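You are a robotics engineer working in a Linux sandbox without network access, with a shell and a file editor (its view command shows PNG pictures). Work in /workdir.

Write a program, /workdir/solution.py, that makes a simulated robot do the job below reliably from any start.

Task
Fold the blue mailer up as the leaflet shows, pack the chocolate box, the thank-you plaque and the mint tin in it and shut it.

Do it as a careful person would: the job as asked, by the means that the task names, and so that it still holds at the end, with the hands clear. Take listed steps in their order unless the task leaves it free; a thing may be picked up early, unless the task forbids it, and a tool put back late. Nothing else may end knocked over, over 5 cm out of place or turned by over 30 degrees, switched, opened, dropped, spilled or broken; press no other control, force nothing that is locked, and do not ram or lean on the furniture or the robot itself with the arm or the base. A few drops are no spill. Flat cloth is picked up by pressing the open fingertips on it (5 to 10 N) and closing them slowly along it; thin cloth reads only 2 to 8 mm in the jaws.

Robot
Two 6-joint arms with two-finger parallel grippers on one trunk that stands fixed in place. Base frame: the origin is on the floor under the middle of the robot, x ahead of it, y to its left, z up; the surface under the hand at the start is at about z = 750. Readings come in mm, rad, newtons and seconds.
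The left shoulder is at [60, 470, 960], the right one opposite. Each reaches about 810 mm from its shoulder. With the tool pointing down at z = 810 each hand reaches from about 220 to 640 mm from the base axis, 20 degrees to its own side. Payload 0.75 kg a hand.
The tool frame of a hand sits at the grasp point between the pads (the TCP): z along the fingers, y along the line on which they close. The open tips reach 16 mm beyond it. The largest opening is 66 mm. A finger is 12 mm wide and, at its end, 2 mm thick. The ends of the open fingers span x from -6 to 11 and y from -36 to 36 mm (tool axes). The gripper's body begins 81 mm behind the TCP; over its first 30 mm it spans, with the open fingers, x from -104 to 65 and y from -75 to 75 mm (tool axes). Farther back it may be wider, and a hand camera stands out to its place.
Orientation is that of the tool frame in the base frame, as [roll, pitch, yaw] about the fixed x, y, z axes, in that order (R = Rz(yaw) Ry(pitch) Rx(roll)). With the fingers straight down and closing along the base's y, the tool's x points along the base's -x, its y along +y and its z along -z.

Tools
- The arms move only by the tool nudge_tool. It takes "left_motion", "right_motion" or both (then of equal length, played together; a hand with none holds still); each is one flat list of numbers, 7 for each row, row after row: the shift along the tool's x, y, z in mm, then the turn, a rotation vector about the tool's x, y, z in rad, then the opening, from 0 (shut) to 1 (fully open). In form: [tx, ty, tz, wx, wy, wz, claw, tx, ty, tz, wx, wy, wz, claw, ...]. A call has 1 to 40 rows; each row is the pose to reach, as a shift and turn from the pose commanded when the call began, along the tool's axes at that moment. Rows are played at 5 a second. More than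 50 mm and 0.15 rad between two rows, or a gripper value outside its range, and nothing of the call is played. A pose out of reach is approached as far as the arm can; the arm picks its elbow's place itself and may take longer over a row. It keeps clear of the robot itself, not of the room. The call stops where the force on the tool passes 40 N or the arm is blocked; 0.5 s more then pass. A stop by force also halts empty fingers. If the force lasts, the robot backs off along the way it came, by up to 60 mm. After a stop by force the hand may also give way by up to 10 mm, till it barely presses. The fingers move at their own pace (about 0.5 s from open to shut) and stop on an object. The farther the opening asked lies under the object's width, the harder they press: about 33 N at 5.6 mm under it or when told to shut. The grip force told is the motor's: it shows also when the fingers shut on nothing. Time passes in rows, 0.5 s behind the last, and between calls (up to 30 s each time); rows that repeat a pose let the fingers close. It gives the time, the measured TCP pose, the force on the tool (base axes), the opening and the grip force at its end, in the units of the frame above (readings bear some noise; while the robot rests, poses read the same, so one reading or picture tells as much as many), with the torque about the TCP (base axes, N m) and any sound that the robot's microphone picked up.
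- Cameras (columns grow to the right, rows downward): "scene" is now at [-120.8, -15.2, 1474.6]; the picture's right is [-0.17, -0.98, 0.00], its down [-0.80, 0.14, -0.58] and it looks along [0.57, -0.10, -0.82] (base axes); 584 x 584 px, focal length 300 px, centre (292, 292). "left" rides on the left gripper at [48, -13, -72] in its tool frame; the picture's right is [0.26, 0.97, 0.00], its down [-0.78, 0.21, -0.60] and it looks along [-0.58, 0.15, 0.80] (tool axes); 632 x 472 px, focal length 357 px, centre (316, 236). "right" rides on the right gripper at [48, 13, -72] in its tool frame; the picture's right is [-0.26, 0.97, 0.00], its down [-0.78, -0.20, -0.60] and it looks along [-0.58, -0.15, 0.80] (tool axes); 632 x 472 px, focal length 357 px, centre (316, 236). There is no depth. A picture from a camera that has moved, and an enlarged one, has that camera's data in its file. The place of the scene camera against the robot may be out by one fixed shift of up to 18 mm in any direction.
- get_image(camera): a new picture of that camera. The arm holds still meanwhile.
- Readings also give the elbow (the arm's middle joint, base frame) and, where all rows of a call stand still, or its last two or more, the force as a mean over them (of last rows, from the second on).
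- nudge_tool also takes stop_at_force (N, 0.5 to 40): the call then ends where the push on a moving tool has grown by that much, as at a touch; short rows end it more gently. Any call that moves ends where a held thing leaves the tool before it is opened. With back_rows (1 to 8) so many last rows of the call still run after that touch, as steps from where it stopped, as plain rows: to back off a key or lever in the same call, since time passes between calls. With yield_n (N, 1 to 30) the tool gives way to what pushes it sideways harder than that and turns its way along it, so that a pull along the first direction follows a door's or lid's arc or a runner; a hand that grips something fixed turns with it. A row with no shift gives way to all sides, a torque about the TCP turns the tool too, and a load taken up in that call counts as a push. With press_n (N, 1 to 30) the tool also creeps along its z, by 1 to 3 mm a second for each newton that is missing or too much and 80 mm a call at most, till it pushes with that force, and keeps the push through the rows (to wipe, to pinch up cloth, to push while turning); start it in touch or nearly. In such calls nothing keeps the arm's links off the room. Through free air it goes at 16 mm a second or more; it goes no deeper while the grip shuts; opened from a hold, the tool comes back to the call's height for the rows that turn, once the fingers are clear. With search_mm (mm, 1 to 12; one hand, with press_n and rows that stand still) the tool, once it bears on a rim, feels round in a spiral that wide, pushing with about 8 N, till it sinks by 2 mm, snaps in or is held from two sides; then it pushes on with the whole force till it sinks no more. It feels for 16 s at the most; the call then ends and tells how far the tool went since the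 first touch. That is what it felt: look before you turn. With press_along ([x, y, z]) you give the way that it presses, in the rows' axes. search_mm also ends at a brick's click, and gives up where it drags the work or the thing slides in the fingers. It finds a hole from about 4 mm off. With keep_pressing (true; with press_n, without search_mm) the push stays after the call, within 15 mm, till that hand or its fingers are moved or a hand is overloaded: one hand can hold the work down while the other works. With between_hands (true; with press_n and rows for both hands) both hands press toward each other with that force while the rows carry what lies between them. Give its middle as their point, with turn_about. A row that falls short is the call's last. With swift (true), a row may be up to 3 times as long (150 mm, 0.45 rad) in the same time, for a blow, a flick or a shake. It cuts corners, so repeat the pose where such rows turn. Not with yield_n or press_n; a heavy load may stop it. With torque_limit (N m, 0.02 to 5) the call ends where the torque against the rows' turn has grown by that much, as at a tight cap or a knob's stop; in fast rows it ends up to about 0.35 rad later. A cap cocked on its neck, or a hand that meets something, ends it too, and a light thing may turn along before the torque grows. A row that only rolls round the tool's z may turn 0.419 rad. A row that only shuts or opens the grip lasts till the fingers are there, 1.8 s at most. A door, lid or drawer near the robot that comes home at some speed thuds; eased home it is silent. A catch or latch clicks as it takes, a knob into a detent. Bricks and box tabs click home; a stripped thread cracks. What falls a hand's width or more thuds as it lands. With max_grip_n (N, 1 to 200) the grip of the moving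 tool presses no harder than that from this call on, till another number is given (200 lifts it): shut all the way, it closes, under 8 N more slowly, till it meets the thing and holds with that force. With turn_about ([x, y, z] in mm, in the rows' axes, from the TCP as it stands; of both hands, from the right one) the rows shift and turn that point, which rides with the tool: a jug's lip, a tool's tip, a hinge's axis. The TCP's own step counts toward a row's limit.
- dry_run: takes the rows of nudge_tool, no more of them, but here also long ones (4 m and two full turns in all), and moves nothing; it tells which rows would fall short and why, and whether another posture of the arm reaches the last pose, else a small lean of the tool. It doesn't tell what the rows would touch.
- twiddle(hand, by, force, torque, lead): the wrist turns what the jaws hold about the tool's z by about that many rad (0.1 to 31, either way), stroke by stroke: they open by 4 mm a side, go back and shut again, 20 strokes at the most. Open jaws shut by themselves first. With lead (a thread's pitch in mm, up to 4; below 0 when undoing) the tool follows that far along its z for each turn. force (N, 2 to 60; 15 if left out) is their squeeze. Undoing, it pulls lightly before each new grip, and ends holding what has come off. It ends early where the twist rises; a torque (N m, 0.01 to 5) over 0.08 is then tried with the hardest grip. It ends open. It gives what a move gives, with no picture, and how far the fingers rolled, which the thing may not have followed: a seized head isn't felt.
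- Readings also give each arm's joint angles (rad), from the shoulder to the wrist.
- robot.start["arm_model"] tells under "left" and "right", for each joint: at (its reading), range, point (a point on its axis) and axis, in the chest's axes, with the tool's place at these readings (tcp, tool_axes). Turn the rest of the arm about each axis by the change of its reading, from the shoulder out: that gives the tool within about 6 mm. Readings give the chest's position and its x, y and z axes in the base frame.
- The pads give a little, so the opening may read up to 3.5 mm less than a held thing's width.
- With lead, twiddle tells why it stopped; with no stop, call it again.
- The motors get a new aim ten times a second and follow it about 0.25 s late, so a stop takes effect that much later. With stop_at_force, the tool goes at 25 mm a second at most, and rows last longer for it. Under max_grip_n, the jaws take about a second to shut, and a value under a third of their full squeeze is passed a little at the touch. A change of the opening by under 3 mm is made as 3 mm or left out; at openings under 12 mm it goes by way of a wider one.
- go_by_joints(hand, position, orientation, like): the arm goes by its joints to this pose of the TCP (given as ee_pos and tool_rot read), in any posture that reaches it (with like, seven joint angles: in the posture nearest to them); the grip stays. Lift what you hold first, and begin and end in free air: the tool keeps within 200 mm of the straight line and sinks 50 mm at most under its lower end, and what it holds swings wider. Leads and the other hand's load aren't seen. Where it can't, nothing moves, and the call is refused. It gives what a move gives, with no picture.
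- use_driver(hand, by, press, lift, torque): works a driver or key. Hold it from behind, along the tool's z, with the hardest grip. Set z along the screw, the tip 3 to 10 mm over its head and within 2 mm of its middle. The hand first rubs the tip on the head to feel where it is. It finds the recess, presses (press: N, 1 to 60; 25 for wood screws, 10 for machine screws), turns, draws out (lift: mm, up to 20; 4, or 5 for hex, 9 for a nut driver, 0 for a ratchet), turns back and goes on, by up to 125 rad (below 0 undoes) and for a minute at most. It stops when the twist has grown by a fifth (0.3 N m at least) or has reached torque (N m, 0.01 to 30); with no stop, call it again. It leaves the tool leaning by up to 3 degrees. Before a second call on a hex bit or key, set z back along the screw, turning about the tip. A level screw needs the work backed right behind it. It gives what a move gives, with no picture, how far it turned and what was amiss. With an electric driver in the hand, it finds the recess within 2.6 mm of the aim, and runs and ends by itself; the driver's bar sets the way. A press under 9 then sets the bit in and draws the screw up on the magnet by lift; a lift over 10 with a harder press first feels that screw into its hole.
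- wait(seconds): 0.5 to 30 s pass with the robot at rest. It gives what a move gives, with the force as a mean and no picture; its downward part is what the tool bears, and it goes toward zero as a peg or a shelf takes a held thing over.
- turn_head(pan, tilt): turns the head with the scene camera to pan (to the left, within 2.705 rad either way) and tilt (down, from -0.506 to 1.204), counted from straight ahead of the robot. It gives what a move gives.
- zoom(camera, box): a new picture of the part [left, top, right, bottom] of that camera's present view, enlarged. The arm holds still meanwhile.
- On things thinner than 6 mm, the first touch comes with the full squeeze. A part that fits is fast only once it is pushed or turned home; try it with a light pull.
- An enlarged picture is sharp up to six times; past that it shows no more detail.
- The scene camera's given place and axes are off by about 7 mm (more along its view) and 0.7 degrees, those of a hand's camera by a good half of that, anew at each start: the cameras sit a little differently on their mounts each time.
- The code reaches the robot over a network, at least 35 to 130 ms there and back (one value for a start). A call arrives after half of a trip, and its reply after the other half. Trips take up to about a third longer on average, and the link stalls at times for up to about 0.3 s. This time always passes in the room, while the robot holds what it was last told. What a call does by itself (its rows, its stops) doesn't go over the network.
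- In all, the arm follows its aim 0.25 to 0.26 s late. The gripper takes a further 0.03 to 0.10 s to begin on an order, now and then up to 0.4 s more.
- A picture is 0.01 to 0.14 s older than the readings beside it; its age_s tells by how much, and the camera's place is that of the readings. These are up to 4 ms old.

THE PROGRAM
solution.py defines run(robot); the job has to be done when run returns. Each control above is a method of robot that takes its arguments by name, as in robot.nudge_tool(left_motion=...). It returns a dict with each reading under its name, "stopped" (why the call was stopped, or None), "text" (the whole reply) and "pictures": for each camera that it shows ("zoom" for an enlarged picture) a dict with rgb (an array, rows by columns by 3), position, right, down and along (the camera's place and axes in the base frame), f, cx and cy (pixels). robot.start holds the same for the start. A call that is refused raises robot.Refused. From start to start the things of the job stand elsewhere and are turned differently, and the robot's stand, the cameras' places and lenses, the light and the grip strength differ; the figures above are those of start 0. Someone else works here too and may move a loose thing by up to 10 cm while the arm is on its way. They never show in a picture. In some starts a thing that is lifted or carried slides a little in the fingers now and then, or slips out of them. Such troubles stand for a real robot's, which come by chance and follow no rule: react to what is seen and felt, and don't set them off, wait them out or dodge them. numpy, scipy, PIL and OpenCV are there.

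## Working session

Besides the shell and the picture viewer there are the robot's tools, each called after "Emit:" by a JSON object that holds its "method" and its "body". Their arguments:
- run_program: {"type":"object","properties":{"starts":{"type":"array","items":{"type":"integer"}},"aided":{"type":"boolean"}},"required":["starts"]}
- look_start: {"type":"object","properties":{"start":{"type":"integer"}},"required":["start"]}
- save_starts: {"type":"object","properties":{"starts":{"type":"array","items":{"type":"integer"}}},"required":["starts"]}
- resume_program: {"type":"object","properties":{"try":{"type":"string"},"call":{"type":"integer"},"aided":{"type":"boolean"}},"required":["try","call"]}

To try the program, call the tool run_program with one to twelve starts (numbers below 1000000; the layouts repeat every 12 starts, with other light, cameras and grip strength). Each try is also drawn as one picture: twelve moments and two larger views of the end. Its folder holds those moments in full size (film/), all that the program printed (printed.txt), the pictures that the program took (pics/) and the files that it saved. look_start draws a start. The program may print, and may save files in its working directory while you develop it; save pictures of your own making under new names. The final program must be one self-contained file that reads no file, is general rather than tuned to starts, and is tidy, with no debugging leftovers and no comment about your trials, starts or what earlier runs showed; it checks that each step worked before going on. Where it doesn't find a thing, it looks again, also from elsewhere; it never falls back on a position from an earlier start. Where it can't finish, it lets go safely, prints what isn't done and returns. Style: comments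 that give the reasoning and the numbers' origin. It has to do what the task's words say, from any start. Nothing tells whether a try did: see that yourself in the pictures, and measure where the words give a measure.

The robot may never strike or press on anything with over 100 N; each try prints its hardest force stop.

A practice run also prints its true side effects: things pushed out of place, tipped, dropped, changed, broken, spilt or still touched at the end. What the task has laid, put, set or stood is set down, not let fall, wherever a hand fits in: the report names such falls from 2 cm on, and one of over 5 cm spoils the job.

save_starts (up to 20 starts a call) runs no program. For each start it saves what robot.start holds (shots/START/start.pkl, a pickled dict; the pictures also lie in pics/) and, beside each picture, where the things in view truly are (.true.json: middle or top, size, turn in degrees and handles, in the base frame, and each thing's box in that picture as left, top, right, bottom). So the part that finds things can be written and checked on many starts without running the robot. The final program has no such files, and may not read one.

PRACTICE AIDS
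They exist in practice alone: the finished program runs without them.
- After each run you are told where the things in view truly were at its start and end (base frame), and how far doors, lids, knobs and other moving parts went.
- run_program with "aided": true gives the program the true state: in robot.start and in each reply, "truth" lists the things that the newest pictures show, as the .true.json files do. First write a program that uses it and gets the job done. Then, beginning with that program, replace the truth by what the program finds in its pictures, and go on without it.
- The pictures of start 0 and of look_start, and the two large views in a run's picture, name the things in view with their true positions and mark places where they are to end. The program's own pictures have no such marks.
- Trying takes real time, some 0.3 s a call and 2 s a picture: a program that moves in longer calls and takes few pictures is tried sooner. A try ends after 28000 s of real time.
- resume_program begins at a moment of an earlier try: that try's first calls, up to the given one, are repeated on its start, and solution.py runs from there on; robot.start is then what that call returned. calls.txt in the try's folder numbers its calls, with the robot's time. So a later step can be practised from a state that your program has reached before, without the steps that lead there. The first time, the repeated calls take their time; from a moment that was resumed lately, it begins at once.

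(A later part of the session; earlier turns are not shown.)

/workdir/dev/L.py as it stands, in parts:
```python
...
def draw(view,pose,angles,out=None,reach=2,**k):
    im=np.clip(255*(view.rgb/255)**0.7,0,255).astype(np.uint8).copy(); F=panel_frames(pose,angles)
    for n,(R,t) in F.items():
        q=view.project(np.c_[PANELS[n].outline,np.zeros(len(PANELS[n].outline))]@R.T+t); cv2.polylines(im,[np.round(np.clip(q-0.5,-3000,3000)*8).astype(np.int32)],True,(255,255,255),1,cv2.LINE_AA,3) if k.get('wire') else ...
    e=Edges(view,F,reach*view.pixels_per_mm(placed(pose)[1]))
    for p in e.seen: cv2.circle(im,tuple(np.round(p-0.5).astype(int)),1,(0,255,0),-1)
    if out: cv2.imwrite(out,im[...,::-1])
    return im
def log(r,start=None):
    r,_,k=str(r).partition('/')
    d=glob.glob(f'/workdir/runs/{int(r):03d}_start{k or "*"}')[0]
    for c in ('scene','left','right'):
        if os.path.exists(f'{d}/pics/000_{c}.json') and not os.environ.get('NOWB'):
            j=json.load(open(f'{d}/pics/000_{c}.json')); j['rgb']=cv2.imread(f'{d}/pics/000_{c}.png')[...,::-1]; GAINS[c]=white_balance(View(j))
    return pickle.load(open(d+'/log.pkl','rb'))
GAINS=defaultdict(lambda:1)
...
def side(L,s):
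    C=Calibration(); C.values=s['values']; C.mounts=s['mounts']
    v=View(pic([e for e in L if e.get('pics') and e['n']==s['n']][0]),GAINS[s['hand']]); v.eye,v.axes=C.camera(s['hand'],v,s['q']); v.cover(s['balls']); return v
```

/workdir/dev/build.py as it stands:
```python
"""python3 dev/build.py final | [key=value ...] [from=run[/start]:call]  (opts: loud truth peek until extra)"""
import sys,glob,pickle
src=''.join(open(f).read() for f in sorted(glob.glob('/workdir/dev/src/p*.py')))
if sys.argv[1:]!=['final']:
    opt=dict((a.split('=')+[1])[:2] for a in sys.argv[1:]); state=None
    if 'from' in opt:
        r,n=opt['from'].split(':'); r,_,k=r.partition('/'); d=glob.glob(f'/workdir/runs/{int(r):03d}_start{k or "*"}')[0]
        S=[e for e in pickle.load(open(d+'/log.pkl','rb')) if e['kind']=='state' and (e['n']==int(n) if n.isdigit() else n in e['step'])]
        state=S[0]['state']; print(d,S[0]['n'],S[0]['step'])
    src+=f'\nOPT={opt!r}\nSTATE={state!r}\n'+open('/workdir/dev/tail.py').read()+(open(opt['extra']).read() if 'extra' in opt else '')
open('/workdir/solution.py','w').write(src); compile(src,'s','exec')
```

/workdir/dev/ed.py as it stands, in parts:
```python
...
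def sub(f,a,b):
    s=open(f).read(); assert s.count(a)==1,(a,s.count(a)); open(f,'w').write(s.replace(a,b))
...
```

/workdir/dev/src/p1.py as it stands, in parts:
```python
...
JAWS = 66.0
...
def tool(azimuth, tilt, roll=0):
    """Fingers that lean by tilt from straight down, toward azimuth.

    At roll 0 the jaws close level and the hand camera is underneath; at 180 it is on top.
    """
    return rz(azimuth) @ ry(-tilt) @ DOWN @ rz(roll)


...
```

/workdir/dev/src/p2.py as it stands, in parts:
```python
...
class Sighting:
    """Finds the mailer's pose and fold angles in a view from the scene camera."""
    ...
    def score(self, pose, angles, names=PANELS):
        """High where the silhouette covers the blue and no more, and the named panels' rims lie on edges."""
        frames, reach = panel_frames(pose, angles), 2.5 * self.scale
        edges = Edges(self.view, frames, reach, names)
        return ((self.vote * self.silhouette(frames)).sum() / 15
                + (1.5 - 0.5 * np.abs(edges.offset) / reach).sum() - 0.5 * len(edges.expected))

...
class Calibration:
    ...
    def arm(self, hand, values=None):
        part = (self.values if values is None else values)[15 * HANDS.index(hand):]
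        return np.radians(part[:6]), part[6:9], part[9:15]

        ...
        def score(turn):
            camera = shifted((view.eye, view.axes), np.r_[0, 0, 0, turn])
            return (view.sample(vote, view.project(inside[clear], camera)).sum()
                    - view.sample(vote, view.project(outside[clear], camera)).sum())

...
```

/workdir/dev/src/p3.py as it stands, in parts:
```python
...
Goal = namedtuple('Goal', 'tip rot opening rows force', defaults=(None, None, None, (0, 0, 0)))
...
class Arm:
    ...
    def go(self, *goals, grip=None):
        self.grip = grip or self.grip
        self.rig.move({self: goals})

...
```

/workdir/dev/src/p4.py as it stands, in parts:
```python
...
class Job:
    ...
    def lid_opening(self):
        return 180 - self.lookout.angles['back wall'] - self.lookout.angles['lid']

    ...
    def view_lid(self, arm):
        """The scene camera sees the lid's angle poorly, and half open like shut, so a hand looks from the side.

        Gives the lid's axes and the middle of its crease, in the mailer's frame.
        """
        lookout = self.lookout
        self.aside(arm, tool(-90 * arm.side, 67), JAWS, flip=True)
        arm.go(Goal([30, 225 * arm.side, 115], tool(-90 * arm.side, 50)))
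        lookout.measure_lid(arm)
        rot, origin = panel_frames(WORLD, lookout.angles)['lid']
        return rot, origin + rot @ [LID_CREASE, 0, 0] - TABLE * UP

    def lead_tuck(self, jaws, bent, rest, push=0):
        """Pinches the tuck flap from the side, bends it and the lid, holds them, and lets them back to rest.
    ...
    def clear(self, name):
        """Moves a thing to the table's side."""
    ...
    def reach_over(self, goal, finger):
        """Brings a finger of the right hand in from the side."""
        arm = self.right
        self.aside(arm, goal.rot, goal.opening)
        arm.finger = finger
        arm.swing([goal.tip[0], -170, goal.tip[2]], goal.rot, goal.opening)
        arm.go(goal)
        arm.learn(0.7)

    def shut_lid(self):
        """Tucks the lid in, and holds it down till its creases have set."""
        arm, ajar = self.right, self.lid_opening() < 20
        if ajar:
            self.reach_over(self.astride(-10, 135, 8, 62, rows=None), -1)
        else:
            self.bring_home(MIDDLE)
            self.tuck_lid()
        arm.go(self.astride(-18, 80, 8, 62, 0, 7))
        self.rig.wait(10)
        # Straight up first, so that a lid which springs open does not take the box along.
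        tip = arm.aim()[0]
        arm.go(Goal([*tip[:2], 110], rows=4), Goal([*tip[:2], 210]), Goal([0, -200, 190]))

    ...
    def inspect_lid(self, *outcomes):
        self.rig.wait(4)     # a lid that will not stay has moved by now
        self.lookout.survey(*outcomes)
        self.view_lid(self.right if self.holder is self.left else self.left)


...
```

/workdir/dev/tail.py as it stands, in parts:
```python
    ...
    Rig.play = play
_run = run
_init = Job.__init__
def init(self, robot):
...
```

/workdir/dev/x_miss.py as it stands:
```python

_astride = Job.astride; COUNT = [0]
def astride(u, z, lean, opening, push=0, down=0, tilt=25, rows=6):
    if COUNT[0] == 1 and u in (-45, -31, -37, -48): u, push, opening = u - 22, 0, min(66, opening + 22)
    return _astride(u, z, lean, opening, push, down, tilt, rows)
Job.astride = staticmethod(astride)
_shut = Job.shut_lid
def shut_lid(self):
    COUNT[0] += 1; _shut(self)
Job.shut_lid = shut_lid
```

```bash
cd /workdir; python3 - <<'E'
s=open('dev/build.py').read()
s=s.replace("state=None","state=None; step=None").replace("state=S[0]['state'];","state=S[0]['state']; step=S[0]['step'];").replace("STATE={state!r}\\n'","STATE={state!r}\\nSTEP={step!r}\\n'")
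open('dev/build.py','w').write(s)
s=open('dev/tail.py').read()
s=s.replace("_run = run\n","""_steps = Job.steps
def steps(self):
    all_ = _steps(self); names = [s.name for s in all_]
    return all_[names.index(STEP):] if STEP in names else all_
Job.steps = steps
_run = run
""")
open('dev/tail.py','w').write(s)
E
python3 dev/build.py loud extra=dev/x_miss.py from=88/36:shut; ls runs | tail -22
```

```text
/workdir/runs/088_start36 495 shut the lid
081_start27
081_start28
081_start30
081_start32
083_start32
084_start32
085_start32
086_start32
087_start32
088_start27
088_start33
088_start34
088_start35
088_start36
088_start37
088_start38
088_start41
089_start35
090_start35
091_start35
092_start35
093_start36
```

Emit:
{"method": "resume_program", "body": {"try": "088_start36", "call": 495, "aided": true}}

```text
start 36: the program ran to its end; ended at 1491 s after 171 calls; force stops 0; side effects: none; picture: runs/094_start36/film.png
truly, at the start (base frame, mm): blue mailer middle [266.0, -38.0, 751.0], turned -91.0 degrees; chocolate box middle [468.0, 252.0, 758.0], turned -97.0 degrees; blue mailer inside top [270.0, -38.0, 753.0], turned -91.0 degrees; thank-you plaque middle [321.0, -409.0, 758.0], turned -100.0 degrees; mint tin middle [508.0, -266.0, 758.0], turned -116.0 degrees; blue mailer left back ear middle [360.0, 81.0, 751.0], turned to 0.0 degrees (shut 90.0, open 0.0); blue mailer back wall middle [360.0, -39.0, 751.0], turned to -0.0 degrees (shut 90.0, open 0.0); blue mailer left outer wall middle [268.0, 98.0, 751.0], turned to -0.0 degrees (shut 90.0, open 0.0); blue mailer left lid wing middle [454.0, 75.0, 751.0], turned to 0.0 degrees (shut 90.0, open 0.0); blue mailer lid middle [453.0, -40.0, 751.0], turned to -0.0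 degrees (shut 90.0, open 0.0); blue mailer left wall top middle [268.0, 139.0, 751.0], turned to 0.0 degrees (shut 90.0, open 0.0); blue mailer left inner wall middle [269.0, 179.0, 751.0], turned to 0.0 degrees (shut 90.0, open 0.0); blue mailer right back ear middle [357.0, -159.0, 751.0], turned to 0.0 degrees (shut 90.0, open 0.0); blue mailer tuck flap middle [541.0, -41.0, 751.0], turned to -0.0 degrees (shut 90.0, open 0.0); blue mailer right lid wing middle [451.0, -155.0, 751.0], turned to 0.0 degrees (shut 90.0, open 0.0); blue mailer right outer wall middle [265.0, -174.0, 751.0], turned to -0.0 degrees (shut 90.0, open 0.0)
truly, at the end (base frame, mm): blue mailer middle [390.0, 11.0, 751.0], turned -78.0 degrees; blue mailer left wall top middle [369.0, 104.0, 826.0], turned to 90.4 degrees (shut 90.0, open 0.0); blue mailer left outer wall middle [369.0, 107.0, 789.0], turned to 89.6 degrees (shut 90.0, open 0.0); blue mailer left front ear middle [338.0, 97.0, 788.0], turned to 89.5 degrees (shut 90.0, open 0.0); blue mailer left inner wall middle [370.0, 100.0, 790.0], turned to 89.0 degrees (shut 90.0, open 0.0); blue mailer left lid wing middle [374.0, 92.0, 797.0], turned to 98.6 degrees (shut 90.0, open 0.0); blue mailer right wall top middle [410.0, -82.0, 826.0], turned to 94.4 degrees (shut 90.0, open 0.0); blue mailer right front ear middle [379.0, -89.0, 788.0], turned to 89.5 degrees (shut 90.0, open 0.0); blue mailer right outer wall middle [411.0, -86.0, 789.0], turned to 89.7 degrees (shut 90.0, open 0.0); blue mailer right inner wall middle [409.0, -79.0, 789.0], turned to 85.0 degrees (shut 90.0, open 0.0); blue mailer right lid wing middle [409.0, -70.0, 797.0], turned to 98.1 degrees (shut 90.0, open 0.0); mailer leaflet middle [720.0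, 376.0, 883.0], turned -78.0 degrees
truly, parts that move: blue mailer left back ear turns from 90 (shut) to 0 (open) degrees: 0 at the start, 0 to 0 on the way, 0 at the end; blue mailer back wall turns from 90 (shut) to 0 (open) degrees: -0 at the start, -0 to 91 on the way, 91 at the end; blue mailer left outer wall turns from 90 (shut) to 0 (open) degrees: -0 at the start, -0 to 89.7 on the way, 89.6 at the end; blue mailer left lid wing turns from 90 (shut) to 0 (open) degrees: 0 at the start, 0 to 115.9 on the way, 98.6 at the end; blue mailer lid turns from 90 (shut) to 0 (open) degrees: -0 at the start, -0 to 91.4 on the way, 91.4 at the end; blue mailer left wall top turns from 90 (shut) to 0 (open) degrees: 0 at the start, 0 to 93 on the way, 90.4 at the end; blue mailer left inner wall turns from 90 (shut) to 0 (open) degrees: 0 at the start, 0 to 90.6 on the way, 89 at the end; blue mailer right back ear turns from 90 (shut) to 0 (open) degrees: 0 at the start, 0 to 0 on the way, 0 at the end
495 SHUT THE LID t=1046
498   at [396.3  -0.3  -1.1] err [-0.2 -0.7 -0.6] 3 looks
513   at [386.4  -4.    1.7] err [-1.7 -0.7 -0.1] lid=71 tf=58/50 
517   side view lid=55/12 tf=76/50 rw=99 lw=99
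517 SHUT THE LID t=1106
518   at [386.1  -4.1   1.7] err [-2.  -0.8 -0.1] tf=76/50 
534   at [383.2  -2.5   7.8] err [-1.6 -0.4 -0.6] lid=78 tf=77 
538   side view lid=55/12 tf=48/49 rw=99 lw=99
538 SHUT THE LID t=1165
539   at [382.3  -2.5   7.7] err [-2.5 -0.5 -0.7] 
555   at [382.1  -1.   12.7] err [-1.6 -1.3  0. ] lid=56 tf=51 
559   side view lid=55/12 tf=82/50 rw=98 lw=98
559 SHUT THE LID t=1224
560   at [382.6  -2.   12.7] err [-1.2 -2.3 -0.1] tf=81/50 
576   at [381.5   0.8  18.3] err [-1.8 -0.1 -0.3] lid=56 tf=45 
580   side view lid=55/12 tf=80/50 rw=98 lw=98
580 SHUT THE LID t=1284
581   at [381.5   0.8  18.3] err [-1.9 -0.1 -0.3] tf=79/50 
588   at [391.1  33.1  -1.8] err [-1.  -1.3 -0.3] tf=79/50 
598   at [391.5 -29.6   4. ] err [-1.2 -0.  -0.5] tf=79/50 2 looks
606   at [387.6  31.2   0.2] err [-0.8 -1.1 -0.4] tf=79/50 2 looks
614   at [389.  -30.7   0. ] err [-0.7 -0.  -0.4] tf=79/50 2 looks
622   at [387.6  30.9  -0.5] err [-0.5 -1.5 -0.2] tf=79/50 2 looks
628   TROUBLE the mailer does not follow the fingers [('shut_lid', 1927), ('shut_lid', 1731)]
shut the lid: the mailer does not follow the fingers
634   at [387.2  14.6   5.4] err [-0.5 -0.8 -0.3] lid=82/52 tf=79/50 
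640   side view lid=52/52 tf=63/50 riw=85 rwt=95 rw=98 lw=99
640 SHUT THE LID t=1419
641   at [387.   14.6   5.4] err [-0.6 -0.7 -0.2] tf=63/50 
657   at [385.9  13.5  12.5] err [-2.7 -0.9 -0.3] lid=70/91 tf=58 
661   side view lid=88/91 tf=90/50 riw=85 rwt=94 rw=98 lw=99
666 DONE
666 DONE
```

```bash
cd /workdir; cat dev/L.py; cat dev/x_split.py; sed -n 1,200p dev/lidsim.py | head -80
```

```text
import pickle,json,time,glob,sys,os
for f in sorted(glob.glob('/workdir/dev/src/p*.py')): exec(compile(open(f).read(),f,'exec'))
np.set_printoptions(suppress=True,linewidth=200)
def qread(r,h):
    return inverse(h,np.array(r[h+'_ee_pos']),Rotation.from_euler('xyz',r[h+'_tool_rot']).as_matrix(),np.delete(r[h+'_joint angles'],2)*JOINT_SIGN[h])
def draw(view,pose,angles,out=None,reach=2,**k):
    im=np.clip(255*(view.rgb/255)**0.7,0,255).astype(np.uint8).copy(); F=panel_frames(pose,angles)
    for n,(R,t) in F.items():
        q=view.project(np.c_[PANELS[n].outline,np.zeros(len(PANELS[n].outline))]@R.T+t); cv2.polylines(im,[np.round(np.clip(q-0.5,-3000,3000)*8).astype(np.int32)],True,(255,255,255),1,cv2.LINE_AA,3) if k.get('wire') else None
    e=Edges(view,F,reach*view.pixels_per_mm(placed(pose)[1]))
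    for p in e.seen: cv2.circle(im,tuple(np.round(p-0.5).astype(int)),1,(0,255,0),-1)
    if out: cv2.imwrite(out,im[...,::-1])
    return im
def log(r,start=None):
    r,_,k=str(r).partition('/')
    d=glob.glob(f'/workdir/runs/{int(r):03d}_start{k or "*"}')[0]
    for c in ('scene','left','right'):
        if os.path.exists(f'{d}/pics/000_{c}.json') and not os.environ.get('NOWB'):
            j=json.load(open(f'{d}/pics/000_{c}.json')); j['rgb']=cv2.imread(f'{d}/pics/000_{c}.png')[...,::-1]; GAINS[c]=white_balance(View(j))
    return pickle.load(open(d+'/log.pkl','rb'))
GAINS=defaultdict(lambda:1)
def tips(r,a,b):
    """wanted and read fingertip for calls a..b"""
    L=log(r); C=Calibration(); C.values=[e for e in L if e['kind']=='survey'][-1]['values']; last={}
    for e in L:
        if 'arms' in e and a<=e['n']<=b and e['kind'] in('nudge_tool','wait'):
            for h,(q,w,fing,F) in e['arms'].items():
                if h in last and np.allclose(last[h],q) and e['kind']!='wait': continue
                last[h]=q; off,sh,_=C.arm(h); A,o=e['frame']
                def T(q): P,R=forward(h,q+off); return (P+sh+R@(FINGERTIP+[0,fing*w/2,0])-o)@A,A.T@R
                (p,R),(p2,R2)=T(q),T(qread(e['r'],h))
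                if p[2]<200: print(e['n'],h[0],p.round(),'miss',(p2-p).round(1),np.degrees(rotvec(R2@R.T)).round(1),'F',F.round(),'w',round(w),e['r'][h+'_width'])
def pic(e):
    p=dict(list(e['pics'].values())[0]); p['rgb']=cv2.imdecode(p['rgb'],1); return p
def sview(L,s,n=None):
    C=Calibration(); C.values=s['values']
    e=[e for e in L if e.get('pics') and e['n']==(n or s['n']) and e['kind']=='zoom'][0]
    v=View(pic(e),GAINS['scene']); v.eye,v.axes=C.camera('scene',v); v.cover(s['balls']); return v
def show(r,*ns,wire=1):
    L=log(r); ims=[]
    for n in ns:
        s=[s for s in L if s['kind']=='survey' and s['n']>=n][0]; v=sview(L,s,n)
        ims.append(draw(v,s['pose'],s['angles'],None,wire=wire)[...,::-1])
    cv2.imwrite('/tmp/m.png',np.hstack(ims))
def side(L,s):
    C=Calibration(); C.values=s['values']; C.mounts=s['mounts']
    v=View(pic([e for e in L if e.get('pics') and e['n']==s['n']][0]),GAINS[s['hand']]); v.eye,v.axes=C.camera(s['hand'],v,s['q']); v.cover(s['balls']); return v

_go = Arm.go
def go(self, *goals, **o):
    if DEV.get('split') or len(goals) == 12 and goals[0].tip[2] < 8:
        peek('before')
        for g in goals:
            _go(self, g, **o); peek(str(np.round(g.tip)))
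        raise Enough
    else: _go(self, *goals, **o)
Arm.go = go
import numpy as np
D=np.pi/180; H=57+76.3j
def geo(e,th):
    a=-np.cos(e*D)+1j*np.sin(e*D); b=-np.cos((th-e)*D)-1j*np.sin((th-e)*D); return a,b,H+110*a
def way(e,th,c,d,Fu=0,Fz=0,offr=0,offf=0):
    a,b,K=geo(e,th); f=K+d*b+(1.4+offf)*(-1j*b); r=K-c*a+(1.4+offr)*(-1j*a)
    return [f.real+6*Fu,f.imag+2.1*Fz,np.degrees(np.angle(-(f-r))*-1),abs(f-r)]
def scen(n,seed=0,rest=(80,112),trest=(55,67),err=5):
    g=np.random.default_rng(seed); U=lambda a,b:g.uniform(a,b,n)
    return dict(du=U(-err,err),dz=U(-err,err),dw=U(-1.5,1.5),dg=U(-2,2),mu=U(.2,1),er=U(*rest),tr=U(*trest),kl=238*U(.8,1.2),kt=224*U(.85,1.15),W=U(1.3,3),gap=U(-3,3),ddz=U(-2,2))
def sim(P,S,Fb,steps=420,trace=False):
    """P: (pop,way,4) front finger u,z, tilt of the finger line (front up), gap; Fb: (pop,way) backstop force"""
    pop,nw,_=P.shape; n=len(S['mu']); T=lambda x:np.tile(x,pop).astype(np.float32); s={k:T(v) for k,v in S.items()}
    P=np.repeat(np.concatenate([P,Fb[...,None]],2),n,0).astype(np.float32); N=pop*n; Z=lambda:np.zeros(N,np.float32)
    e=s['er'].copy(); th=s['tr'].copy(); ep=e.copy(); tp=th.copy(); ve,vt,vb,xb,fb=Z(),Z(),Z(),Z(),Z(); p=(P[:,0,0]+s['du']+1j*(P[:,0,1]+s['dz'])).astype(np.complex64); vp=p*0
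    ft=[Z(),Z()]; dt=.5; kc=3.; margin=Z()+30; deep=Z()+200; wall=Z()+30; dmax=Z(); tipf=Z()-99; tipb=Z()-99; slide=Z(); Fmax=Z(); out=[]; D_=np.float32(D)
    for k in range(nw-1):
      for i in range(steps):
        c=P[:,k]+(P[:,k+1]-P[:,k])*np.float32(i/steps); line=np.exp(-1j*(c[:,2]+s['dg'])*D_)*(c[:,3]+s['dw'])
        if i==0 and k==0: pl=line
        a=-np.exp(-1j*e*D_); b=-np.exp(1j*(th-e)*D_); Hh=np.complex64(H)+xb; K=Hh+110*a; Me=Z(); Mt=Z(); Fs=p*0; Mb=Z()
        for j,(q,vq) in enumerate(((p,vp),(p+line,vp+(line-pl)/dt))):
            r=q-K; on=(r*np.conj(a+b)).real>0; ax=np.where(on,b,a); l=r*np.conj(ax); pen=1.4+.8+l.imag
            Fn=np.where((pen>0)&(pen<7)&(l.real<67.5),kc*pen,0).astype(np.float32)
            vc=vb-1j*(q-Hh)*(ve/110)+np.where(on,1j*r*(vt/45),0)
            ft[j]=np.clip(ft[j]+.6*kc*dt*((vq-vc)*np.conj(ax)).real,-s['mu']*Fn,s['mu']*Fn); F=ax*(ft[j]+1j*Fn)
            Me-=(np.conj(q-Hh)*F).imag; mt=np.where(on,(np.conj(r)*F).imag,0); Mt+=mt; Fs+=F; Mb+=(np.conj(q-xb)*F).imag
            if j==0: d=l.real; dmax=np.maximum(dmax,np.where(on&(Fn>.3),d,0)); Ff=Fn
        pl=line
        yl=(.45*np.maximum(123-e,0)+6); ep=np.minimum(ep,e+yl); Ml=s['kl']*(ep-e)*D_
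        Mk=s['kt']*(th-tp)*D_+np.maximum(th-114,0)*60
        back=np.maximum(c[:,4]+.17*(xb-s['gap']),0)*(xb>np.minimum(s['gap'],s['gap']-c[:,4]/.17)); Nn=.45*np.maximum(s['W']-Fs.imag,0); fb=np.clip(fb+2*vb*dt,-Nn,Nn)
        ve+=dt*((Me+Ml)/110-.12*ve)/2; vt+=dt*((Mt-Mk)/45-.15*vt)/2; vb+=dt*(Fs.real-fb-back-.3*vb)/3
        dp=c[:,0]+s['du']+1j*(c[:,1]+s['dz']+s['ddz']*(k+i/steps)/(nw-1))-p; vp+=dt*(dp.real/6+1j*dp.imag/2.1-Fs-.4*vp)/3
        e+=dt*ve/110/D_; th+=dt*vt/45/D_; xb+=dt*vb; p+=dt*vp
        if i%6==0:
            tip=K+67.5*b-xb; margin=np.where((tip.imag<77)&(deep>69),np.minimum(margin,tip.real+53.7),margin); deep=np.minimum(deep,tip.imag)
            wall=np.minimum(wall,p.imag-76); tipf=np.maximum(tipf,Mb+58*Fs.imag-58*s['W']+37*back); tipb=np.maximum(tipb,-Mb+58*Fs.imag-58*s['W']-37*back); slide=np.maximum(slide,np.abs(xb)); Fmax=np.maximum(Fmax,Ff)
        if trace and i%(steps//2)==steps//2-1: out.append(np.c_[e,th,d,p.real,p.imag,xb,Ff,Fn])
    R=dict(margin=margin,deep=tip.imag,wall=wall,dmax=dmax,tipf=tipf,tipb=tipb,slide=slide,F=Fmax,e=e)
    return ({k:v.reshape(pop,n) for k,v in R.items()},np.array(out))
def ok(R): return (R['margin']>0)&(R['margin']<29)&(R['deep']<70)&(R['wall']>2)&(R['dmax']<67)
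def rep(R): print('ok',ok(R).mean().round(3),{k:np.percentile(v,[3,50,97]).round().astype(int).tolist() for k,v in R.items()})
def old():
    P=[]
    for e,th,w,F in ((125,60,0,0),(100,68,20,2),(88,70,40,2),(78,72,60,2),(65,76,60,2),(58,84,60,2.5),(52,98,60,3),(47,112,56,3.5),(40,114,58,3.5),(32,113,63,3.5)):
        a,b,K=geo(e,th); n=-1j*b; f=K+36*b+1.4*n; P.append([f.real-6*F*n.real,f.imag-2.1*F*n.imag,0,w])
    return np.array([P]),np.array([[0,0,0,0,1,1.5,2.5,3,3,2.]])
if __name__=='__main__':
    np.set_printoptions(suppress=True,linewidth=200); import time; t=time.time()
    P,Fb=old(); S=scen(400); R,tr=sim(P,S,Fb,trace=True); rep(R); print(time.time()-t)
    o=ok(R)[0]
    for k in S: print(k,o[S[k]<np.median(S[k])].mean().round(2),o[S[k]>np.median(S[k])].mean().round(2),end='; ')
    i=np.argmin(np.abs(S['er']-84)/5+np.abs(S['dz']+3)+np.abs(S['du'])/2+np.abs(S['mu']-.6)*5); print({k:v[i].round(1) for k,v in S.items()}); print(tr[5::2,i].round(1))
```

View /workdir/runs/094_start36/film.png

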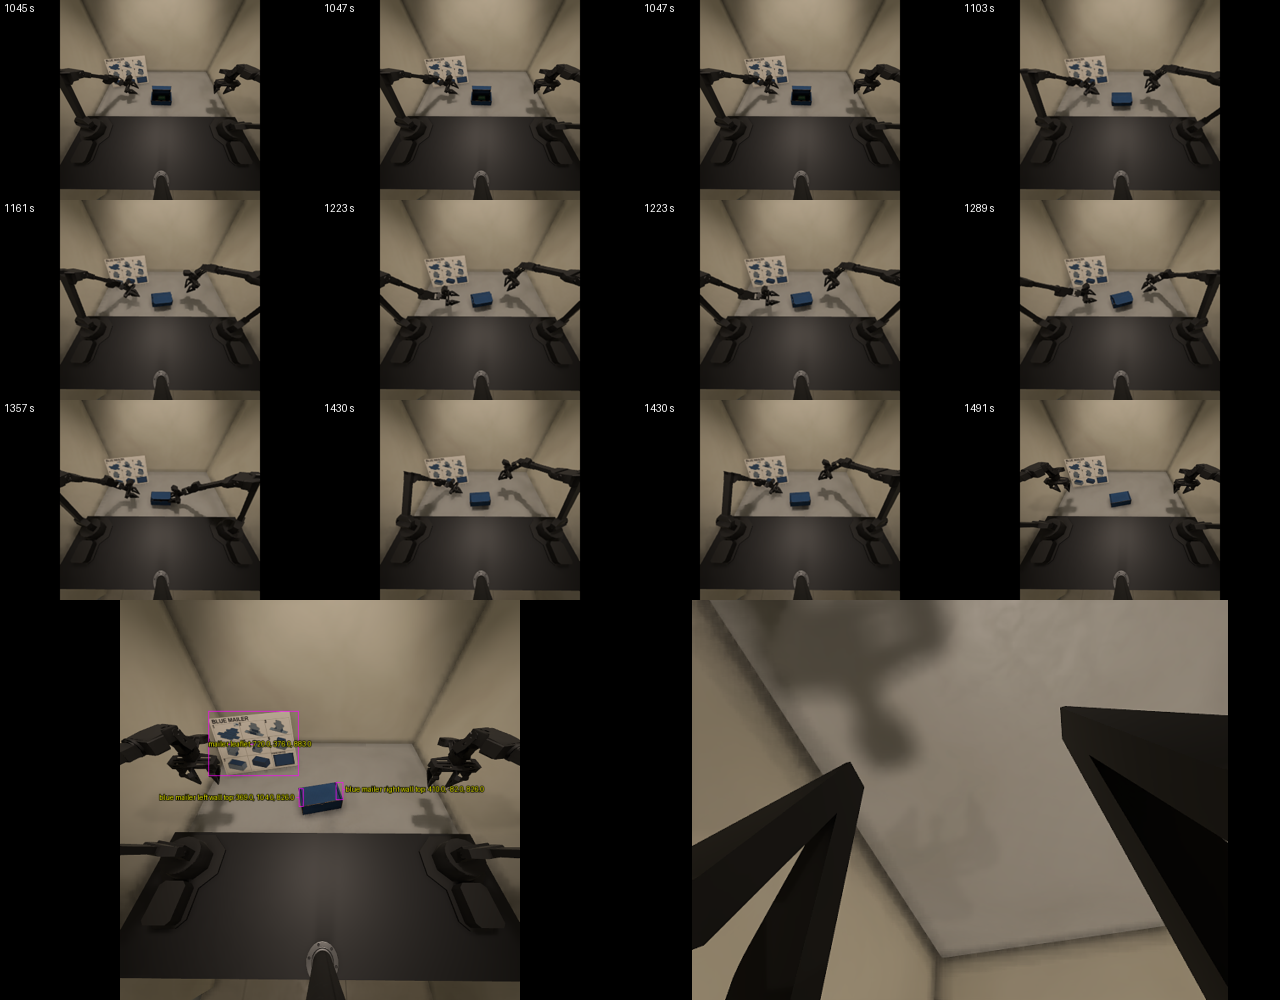

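```bash
cd /workdir; cat > /tmp/a.py <<'E'
exec(open('dev/L.py').read())
GAINS.clear(); L0=log('88/36'); os.environ['NOWB']='1'; L=log('94')
ims=[]
for s in [s for s in L if s['kind']=='side'][:4]:
    v=side(L,s); print(s['n'],s['hand'],{k:round(s['angles'][k]) for k in('lid','tuck flap')},{k:round(s['before'][k]) for k in('lid','tuck flap')})
    S=Sighting(v,s['pose'])
    print([ (f,round(S.score(s['pose'],{**s['angles'],'tuck flap':f}))) for f in range(35,100,5)])
    ims.append(draw(v,s['pose'],s['angles'],None,wire=1)[...,::-1])
cv2.imwrite('/tmp/m.png',np.vstack([np.hstack(ims[:2]),np.hstack(ims[2:])]))
E
python3 /tmp/a.py; grep -n "class Sighting" -A95 dev/src/p2.py
```

```text
517 left {'lid': 55, 'tuck flap': 76} {'lid': 71, 'tuck flap': 58}
[(35, 856), (40, 857), (45, 859), (50, 860), (55, 860), (60, 861), (65, 861), (70, 860), (75, 860), (80, 857), (85, 855), (90, 852), (95, 852)]
538 left {'lid': 55, 'tuck flap': 48} {'lid': 78, 'tuck flap': 77}
[(35, 876), (40, 877), (45, 877), (50, 877), (55, 877), (60, 877), (65, 877), (70, 877), (75, 878), (80, 879), (85, 873), (90, 870), (95, 870)]
559 left {'lid': 55, 'tuck flap': 82} {'lid': 56, 'tuck flap': 51}
[(35, 893), (40, 893), (45, 894), (50, 895), (55, 895), (60, 894), (65, 895), (70, 895), (75, 895), (80, 897), (85, 892), (90, 887), (95, 887)]
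580 left {'lid': 55, 'tuck flap': 80} {'lid': 56, 'tuck flap': 45}
[(35, 869), (40, 869), (45, 870), (50, 871), (55, 871), (60, 871), (65, 871), (70, 872), (75, 872), (80, 873), (85, 867), (90, 864), (95, 863)]
157:class Sighting:
158-    """Finds the mailer's pose and fold angles in a view from the scene camera."""
159-
160-    def __init__(self, view, near):
161-        self.view, self.scale = view, view.pixels_per_mm(placed(near)[1])
162-        # The votes are counted in cells of about 1.5 mm; what is hidden abstains.
163-        self.cell = max(1, round(1.5 * self.scale))
164-        rows, columns = (np.arange(n // self.cell) for n in view.blue.shape)
165-        pixels = (grid(rows, columns)[:, ::-1] + 0.5) * self.cell
166-        vote = np.where(view.unseen(view.on_level(pixels, TABLE)), 0, view.sample(view.vote, pixels))
167-        self.vote = (vote.reshape(len(rows), -1) * (self.cell / self.scale)**2).astype(np.float32)
168-
169-    def silhouette(self, frames):
170-        mask = np.zeros(self.vote.shape, np.uint8)
171-        for name, (rot, origin) in frames.items():
172-            corners = self.view.project(PANELS[name].outline @ rot.T[:2] + origin) / self.cell - 0.5
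173-            cv2.fillConvexPoly(mask, np.round(16 * corners).astype(np.int32), 1, shift=4)
174-        return mask
175-
176-    def score(self, pose, angles, names=PANELS):
177-        """High where the silhouette covers the blue and no more, and the named panels' rims lie on edges."""
178-        frames, reach = panel_frames(pose, angles), 2.5 * self.scale
179-        edges = Edges(self.view, frames, reach, names)
180-        return ((self.vote * self.silhouette(frames)).sum() / 15
181-                + (1.5 - 0.5 * np.abs(edges.offset) / reach).sum() - 0.5 * len(edges.expected))
182-
183-    def search(self, pose, angles, span, turn):
184-        """The pose within span mm and turn degrees at which the silhouette fits best."""
185-        for span, turn in ((span, turn), (span / 4, turn / 4)):
186-            margin = int(span * self.scale / self.cell) + 1
187-            vote, best = np.pad(self.vote, margin), []
188-            for yaw in pose[2] + np.linspace(-turn, turn, 13):
189-                mask = self.silhouette(panel_frames((*pose[:2], yaw), angles)).astype(np.float32)
190-                _, score, _, corner = cv2.minMaxLoc(cv2.matchTemplate(vote, mask, cv2.TM_CCORR))
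191-                best.append((score, corner, yaw))
192-            _, corner, yaw = max(best)
193-            pixel = self.view.project(placed(pose)[1]) + (np.array(corner) - margin) * self.cell
194-            pose = np.r_[self.view.on_level(pixel[None], TABLE)[0, :2], yaw]
195-        return pose
196-
197-    def scan(self, pose, angles, name, low, high):
198-        """The best angle for one fold. Where the picture does not tell, it stays as it is."""
199-        def best(candidates):
200-            return max(candidates, key=lambda angle: self.score(pose, {**angles, name: angle}, carried(name))
201-                       - 0.02 * abs(angle - angles[name]))
202-
203-        return best(best(np.arange(low, high + 0.1, 3)) + np.array([0, -1, 1, -2, 2]))
204-
205-    def fit(self, pose, angles, free, reaches=(8, 4, 2.5)):
206-        """Refines the pose and the free fold angles on the edges within reaches (mm) of the rims."""
207-        def changed(x):
208-            return pose + x[:3], {**angles, **{name: angles[name] + d for name, d in zip(free, x[3:])}}
209-
210-        for reach in reaches:
211-            edges = Edges(self.view, panel_frames(pose, angles), reach * self.scale)
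212-            pose, angles = changed(robust_fit(lambda x: edges.misfit(panel_frames(*changed(x))),
213-                                              [20, 20, 10] + [2] * len(free), reach * self.scale / 3))
214-        return pose, angles
215-
216-    def measure(self, pose, angles, doubts, within):
217-        """Score, pose and angles, from a guess that is right within so many mm and the range of each fold in doubt."""
218-        angles = dict(angles)
219-        for span, turn in ((within, 48), (12, 4)):
220-            pose = self.search(pose, angles, span, turn)
221-            pose, _ = self.fit(pose, angles, [], (8, 4))
222-            for name, (low, high) in doubts.items():
223-                angles[name] = self.scan(pose, angles, name, low, high)
224-            angles.update(dict.fromkeys(locked(angles), 90.0))
225-        pose, angles = self.fit(pose, angles, [name for name in angles if name not in locked(angles)
226-                                               and (abs(angles[name]) > 5 or name in doubts)])
227-        return self.score(pose, angles), pose, angles
228-
229-    def agreement(self, pose, angles, reach):
230-        """The share of the silhouette in view that is blue, and of its rims that show within reach mm."""
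231-        frames = panel_frames(pose, angles)
232-        vote = self.vote[(self.silhouette(frames) > 0) & (self.vote != 0)]
233-        found, expected = Edges(self.view, frames, reach * self.scale).support()
234-        return (vote > 0).sum() / max(len(vote), 1), found / max(expected, 40)
235-
236-
237-def locked(angles):
238-    """The folds that are held square: a rolled side with its ears and, once both are rolled, the other walls."""
239-    rolled = [hand for hand in HANDS if angles[f'{hand} outer wall'] > 80]
240-    return [name for name in PANELS if name.split()[0] in rolled and 'wing' not in name
241-            or name in ('front wall', 'back wall') and len(rolled) == 2]
242-
243-
244-def carried(name):
245-    """A panel and those that hang on it."""
246-    return [name] + [below for child, panel in PANELS.items() if panel.parent == name for below in carried(child)]
247-
248-
249-def white_balance(view):
250-    """The gains that make the table grey, which takes out the light's and the camera's cast."""
251-    spots = grid(np.arange(240, 560, 10), np.arange(-480, 480, 10), [TABLE])
252-    pixels = view.project(spots[~view.unseen(spots)])
```

View /tmp/m.png

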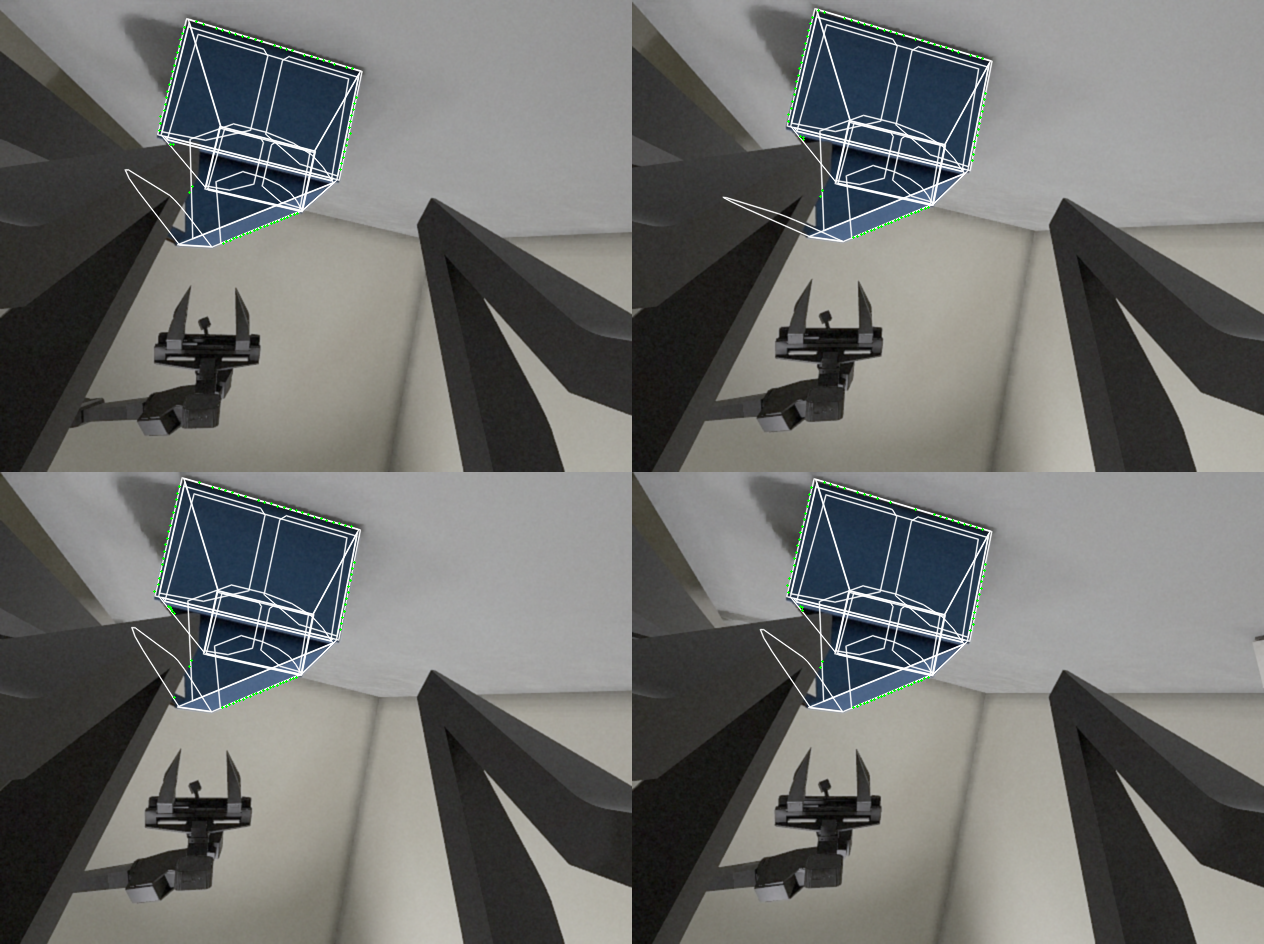

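```bash
cd /workdir; cat dev/ed.py; python3 - <<'E'
exec(open('dev/ed.py').read())
sub(p4,"""        arm.go(Goal([30, 225 * arm.side, 115], tool(-90 * arm.side, 50)))
""","""        u = 30 if self.lid_opening() > 60 else -20     # keeps the flap in the gap between the fingers
        arm.go(Goal([u, 225 * arm.side, 115], tool(-90 * arm.side, 50)))
""")
sub(p4,"""        arm, ajar = self.right, self.lid_opening() < 20
        if ajar:
            self.reach_over(self.astride(-10, 135, 8, 62, rows=None), -1)
        else:
""","""        arm = self.right
        if 20 < self.lid_opening() < 60:     # the flap has missed, and the lid rests too low for another try
            self.lead_tuck(JAWS, (120, 64), (84, 64), 2.5)
            self.inspect_lid({'lid': 5})
        if self.lid_opening() <= 20:     # tucked in, but ajar
            self.reach_over(self.astride(-10, 135, 8, 62, rows=None), -1)
        else:
""")
E
python3 dev/build.py loud extra=dev/x_miss.py from=88/36:shut
```

```text
p1,p2,p3,p4=(f'/workdir/dev/src/p{k}.py' for k in (1,2,3,4))
def sub(f,a,b):
    s=open(f).read(); assert s.count(a)==1,(a,s.count(a)); open(f,'w').write(s.replace(a,b))
def cut(f,a,z,b):
    """replace from a up to (not including) z"""
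    s=open(f).read(); assert s.count(a)==1,(a,s.count(a)); i=s.index(a); j=s.index(z,i+1); open(f,'w').write(s[:i]+b+s[j:])
/workdir/runs/088_start36 495 shut the lid
```

Emit:
{"method": "resume_program", "body": {"try": "088_start36", "call": 495, "aided": true}}

```text
start 36: the program ran to its end; ended at 2022 s after 419 calls; force stops 1, the hardest at 40 N; side effects: none; picture: runs/095_start36/film.png
truly, at the start (base frame, mm): blue mailer middle [266.0, -38.0, 751.0], turned -91.0 degrees; chocolate box middle [468.0, 252.0, 758.0], turned -97.0 degrees; blue mailer inside top [270.0, -38.0, 753.0], turned -91.0 degrees; thank-you plaque middle [321.0, -409.0, 758.0], turned -100.0 degrees; mint tin middle [508.0, -266.0, 758.0], turned -116.0 degrees; blue mailer left back ear middle [360.0, 81.0, 751.0], turned to 0.0 degrees (shut 90.0, open 0.0); blue mailer back wall middle [360.0, -39.0, 751.0], turned to -0.0 degrees (shut 90.0, open 0.0); blue mailer left outer wall middle [268.0, 98.0, 751.0], turned to -0.0 degrees (shut 90.0, open 0.0); blue mailer left lid wing middle [454.0, 75.0, 751.0], turned to 0.0 degrees (shut 90.0, open 0.0); blue mailer lid middle [453.0, -40.0, 751.0], turned to -0.0 degrees (shut 90.0, open 0.0); blue mailer left wall top middle [268.0, 139.0, 751.0], turned to 0.0 degrees (shut 90.0, open 0.0); blue mailer left inner wall middle [269.0, 179.0, 751.0], turned to 0.0 degrees (shut 90.0, open 0.0); blue mailer right back ear middle [357.0, -159.0, 751.0], turned to 0.0 degrees (shut 90.0, open 0.0); blue mailer tuck flap middle [541.0, -41.0, 751.0], turned to -0.0 degrees (shut 90.0, open 0.0); blue mailer right lid wing middle [451.0, -155.0, 751.0], turned to 0.0 degrees (shut 90.0, open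 0.0); blue mailer right outer wall middle [265.0, -174.0, 751.0], turned to -0.0 degrees (shut 90.0, open 0.0)
truly, at the end (base frame, mm): blue mailer middle [432.0, 14.0, 751.0], turned -100.0 degrees; chocolate box middle [458.0, 26.0, 761.0], turned -100.0 degrees; blue mailer inside top [436.0, 13.0, 753.0], turned -100.0 degrees; thank-you plaque middle [451.0, 23.0, 778.0], turned -100.0 degrees; blue mailer left wall top middle [447.0, 108.0, 826.0], turned to 92.3 degrees (shut 90.0, open 0.0); blue mailer left lid wing middle [443.0, 96.0, 844.0], turned to 98.6 degrees (shut 90.0, open 0.0); blue mailer left front ear middle [417.0, 113.0, 787.0], turned to 89.5 degrees (shut 90.0, open 0.0); blue mailer left outer wall middle [448.0, 111.0, 789.0], turned to 89.7 degrees (shut 90.0, open 0.0); blue mailer right wall top middle [416.0, -80.0, 826.0], turned to 93.2 degrees (shut 90.0, open 0.0); blue mailer left inner wall middle [447.0, 104.0, 789.0], turned to 87.1 degrees (shut 90.0, open 0.0); blue mailer right lid wing middle [416.0, -67.0, 844.0], turned to 98.3 degrees (shut 90.0, open 0.0); blue mailer tuck flap middle [375.0, 23.0, 898.0], turned to 48.8 degrees (shut 90.0, open 0.0); blue mailer right outer wall middle [415.0, -83.0, 789.0], turned to 89.7 degrees (shut 90.0, open 0.0); blue mailer right front ear middle [386.0, -75.0, 787.0], turned to 89.6 degrees (shut 90.0, open 0.0); blue mailer right inner wall middle [416.0, -76.0, 789.0], turned to 86.2 degrees (shut 90.0, open 0.0); mailer leaflet middle [720.0, 376.0, 883.0], turned -78.0 degrees
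truly, parts that move: blue mailer left back ear turns from 90 (shut) to 0 (open) degrees: 0 at the start, 0 to 0 on the way, 0 at the end; blue mailer back wall turns from 90 (shut) to 0 (open) degrees: -0 at the start, -0 to 91 on the way, 90 at the end; blue mailer left outer wall turns from 90 (shut) to 0 (open) degrees: -0 at the start, -0 to 89.7 on the way, 89.7 at the end; blue mailer left lid wing turns from 90 (shut) to 0 (open) degrees: 0 at the start, 0 to 117.3 on the way, 98.6 at the end; blue mailer lid turns from 90 (shut) to 0 (open) degrees: -0 at the start, -0 to 86.5 on the way, 46.8 at the end; blue mailer left wall top turns from 90 (shut) to 0 (open) degrees: 0 at the start, 0 to 95 on the way, 92.3 at the end; blue mailer left inner wall turns from 90 (shut) to 0 (open) degrees: 0 at the start, 0 to 90.1 on the way, 87.1 at the end; blue mailer right back ear turns from 90 (shut) to 0 (open) degrees: 0 at the start, 0 to 0 on the way, 0 at the end
tf=47/48 riw=86 rw=99 lw=98
685   at [383.1  50.   -7.5] err [-0.1 -2.3  0. ] lid=51/43 2 looks
689   side view lid=42/43 tf=47/48 riw=86 rw=99 lw=98
690   at [383.3  50.7  -7.7] err [ 0.1 -1.6 -0.2] 
700   at [388.6 -29.1   0.5] err [-0.8 -0.1 -0.2] 2 looks
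708   at [399.1  28.4  -8.2] err [-0.7 -1.7  0. ] 2 looks
716   at [388.8 -31.3  -1.5] err [-0.6 -0.7 -0.1] 2 looks
724   at [394.1  35.9  -2.7] err [-0.3 -1.5 -0.3] lid=72/49 2 looks
732   at [391.3 -31.7   2.2] err [-0.8 -0.1 -0.3] 2 looks
738   TROUBLE the mailer does not follow the fingers [('shut_lid', 1931), ('shut_lid', 1735)]
shut the lid: the mailer does not follow the fingers
744   at [392.4  -5.9   7.5] err [-0.1  0.1 -0.2] lid=72 tf=51/48 
750   side view lid=42/48 tf=46/48 riw=85 rwt=95 liw=86 rw=99 lw=98
750 SHUT THE LID t=1639
754   side view lid=41/48 tf=48/48 riw=85 rwt=95 liw=86 rw=99 lw=98
763   at [379.9  69.8 -10.2] err [-0.3 -2.2  0. ] lid=48/43 2 looks
767   side view lid=42/43 tf=47/48 riw=85 rwt=95 liw=86 rw=98 lw=98
768   at [380.2  70.4 -10.3] err [ 0.2 -1.5 -0.1] 
778   at [392.8 -28.1   4.7] err [-1.   0.5 -0.1] 2 looks
786   at [390.5  33.5  -0.4] err [-0.6 -1.2 -0. ] lid=56/48 2 looks
794   at [396.5 -25.6   7.9] err [-0.8  0.3 -0.7] 2 looks
802   at [390.1  31.9  -0.6] err [-0.7 -1.1 -0.2] 2 looks
810   at [391.3 -33.7   0.3] err [-0.8 -0.5 -0.3] lid=72/48 2 looks
816   TROUBLE the mailer does not follow the fingers [('shut_lid', 1931), ('shut_lid', 1735)]
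shut the lid: the mailer does not follow the fingers
823   at [409.6   2.8   6.7] err [-1.1 -0.4 -0.1] lid=105 tf=88/48 2 looks
829   side view lid=45/48 tf=51/48 rw=99 lw=99
829 SHUT THE LID t=1821
833   side view lid=46/48 tf=48/48 rw=99 lw=99
842   at [399.4  59.1 -10.9] err [ 0.4 -1.7 -0.5] lid=43/42 2 looks
846   side view lid=42/42 tf=47/48 rw=98 lw=98
847   at [399.2  59.  -11. ] err [-0.  -1.8 -0.5] 
857   at [390.7 -30.    1.3] err [-0.4 -0.4 -0.1] 2 looks
865   at [398.9  29.1  -7.5] err [-0.6 -1.7 -0.2] 2 looks
873   at [387.7 -31.7  -1.6] err [-0.7 -0.4 -0.1] 2 looks
881   at [395.8  32.5  -4.7] err [-0.3 -1.9 -0.2] 2 looks
889   at [389.  -32.9  -0.4] err [-0.7 -0.2 -0.1] lid=72/48 2 looks
895   TROUBLE the mailer does not follow the fingers [('shut_lid', 1931), ('shut_lid', 1735)]
shut the lid: the mailer does not follow the fingers
902   at [428.7  15.8  -9.3] err [-1.6 -2.  -0. ] lid=53 tf=30/49 2 looks
908   side view lid=46/47 tf=50/49 rw=98 lw=99
914 NOT DONE: shut the lid
914 NOT DONE: shut the lid
```

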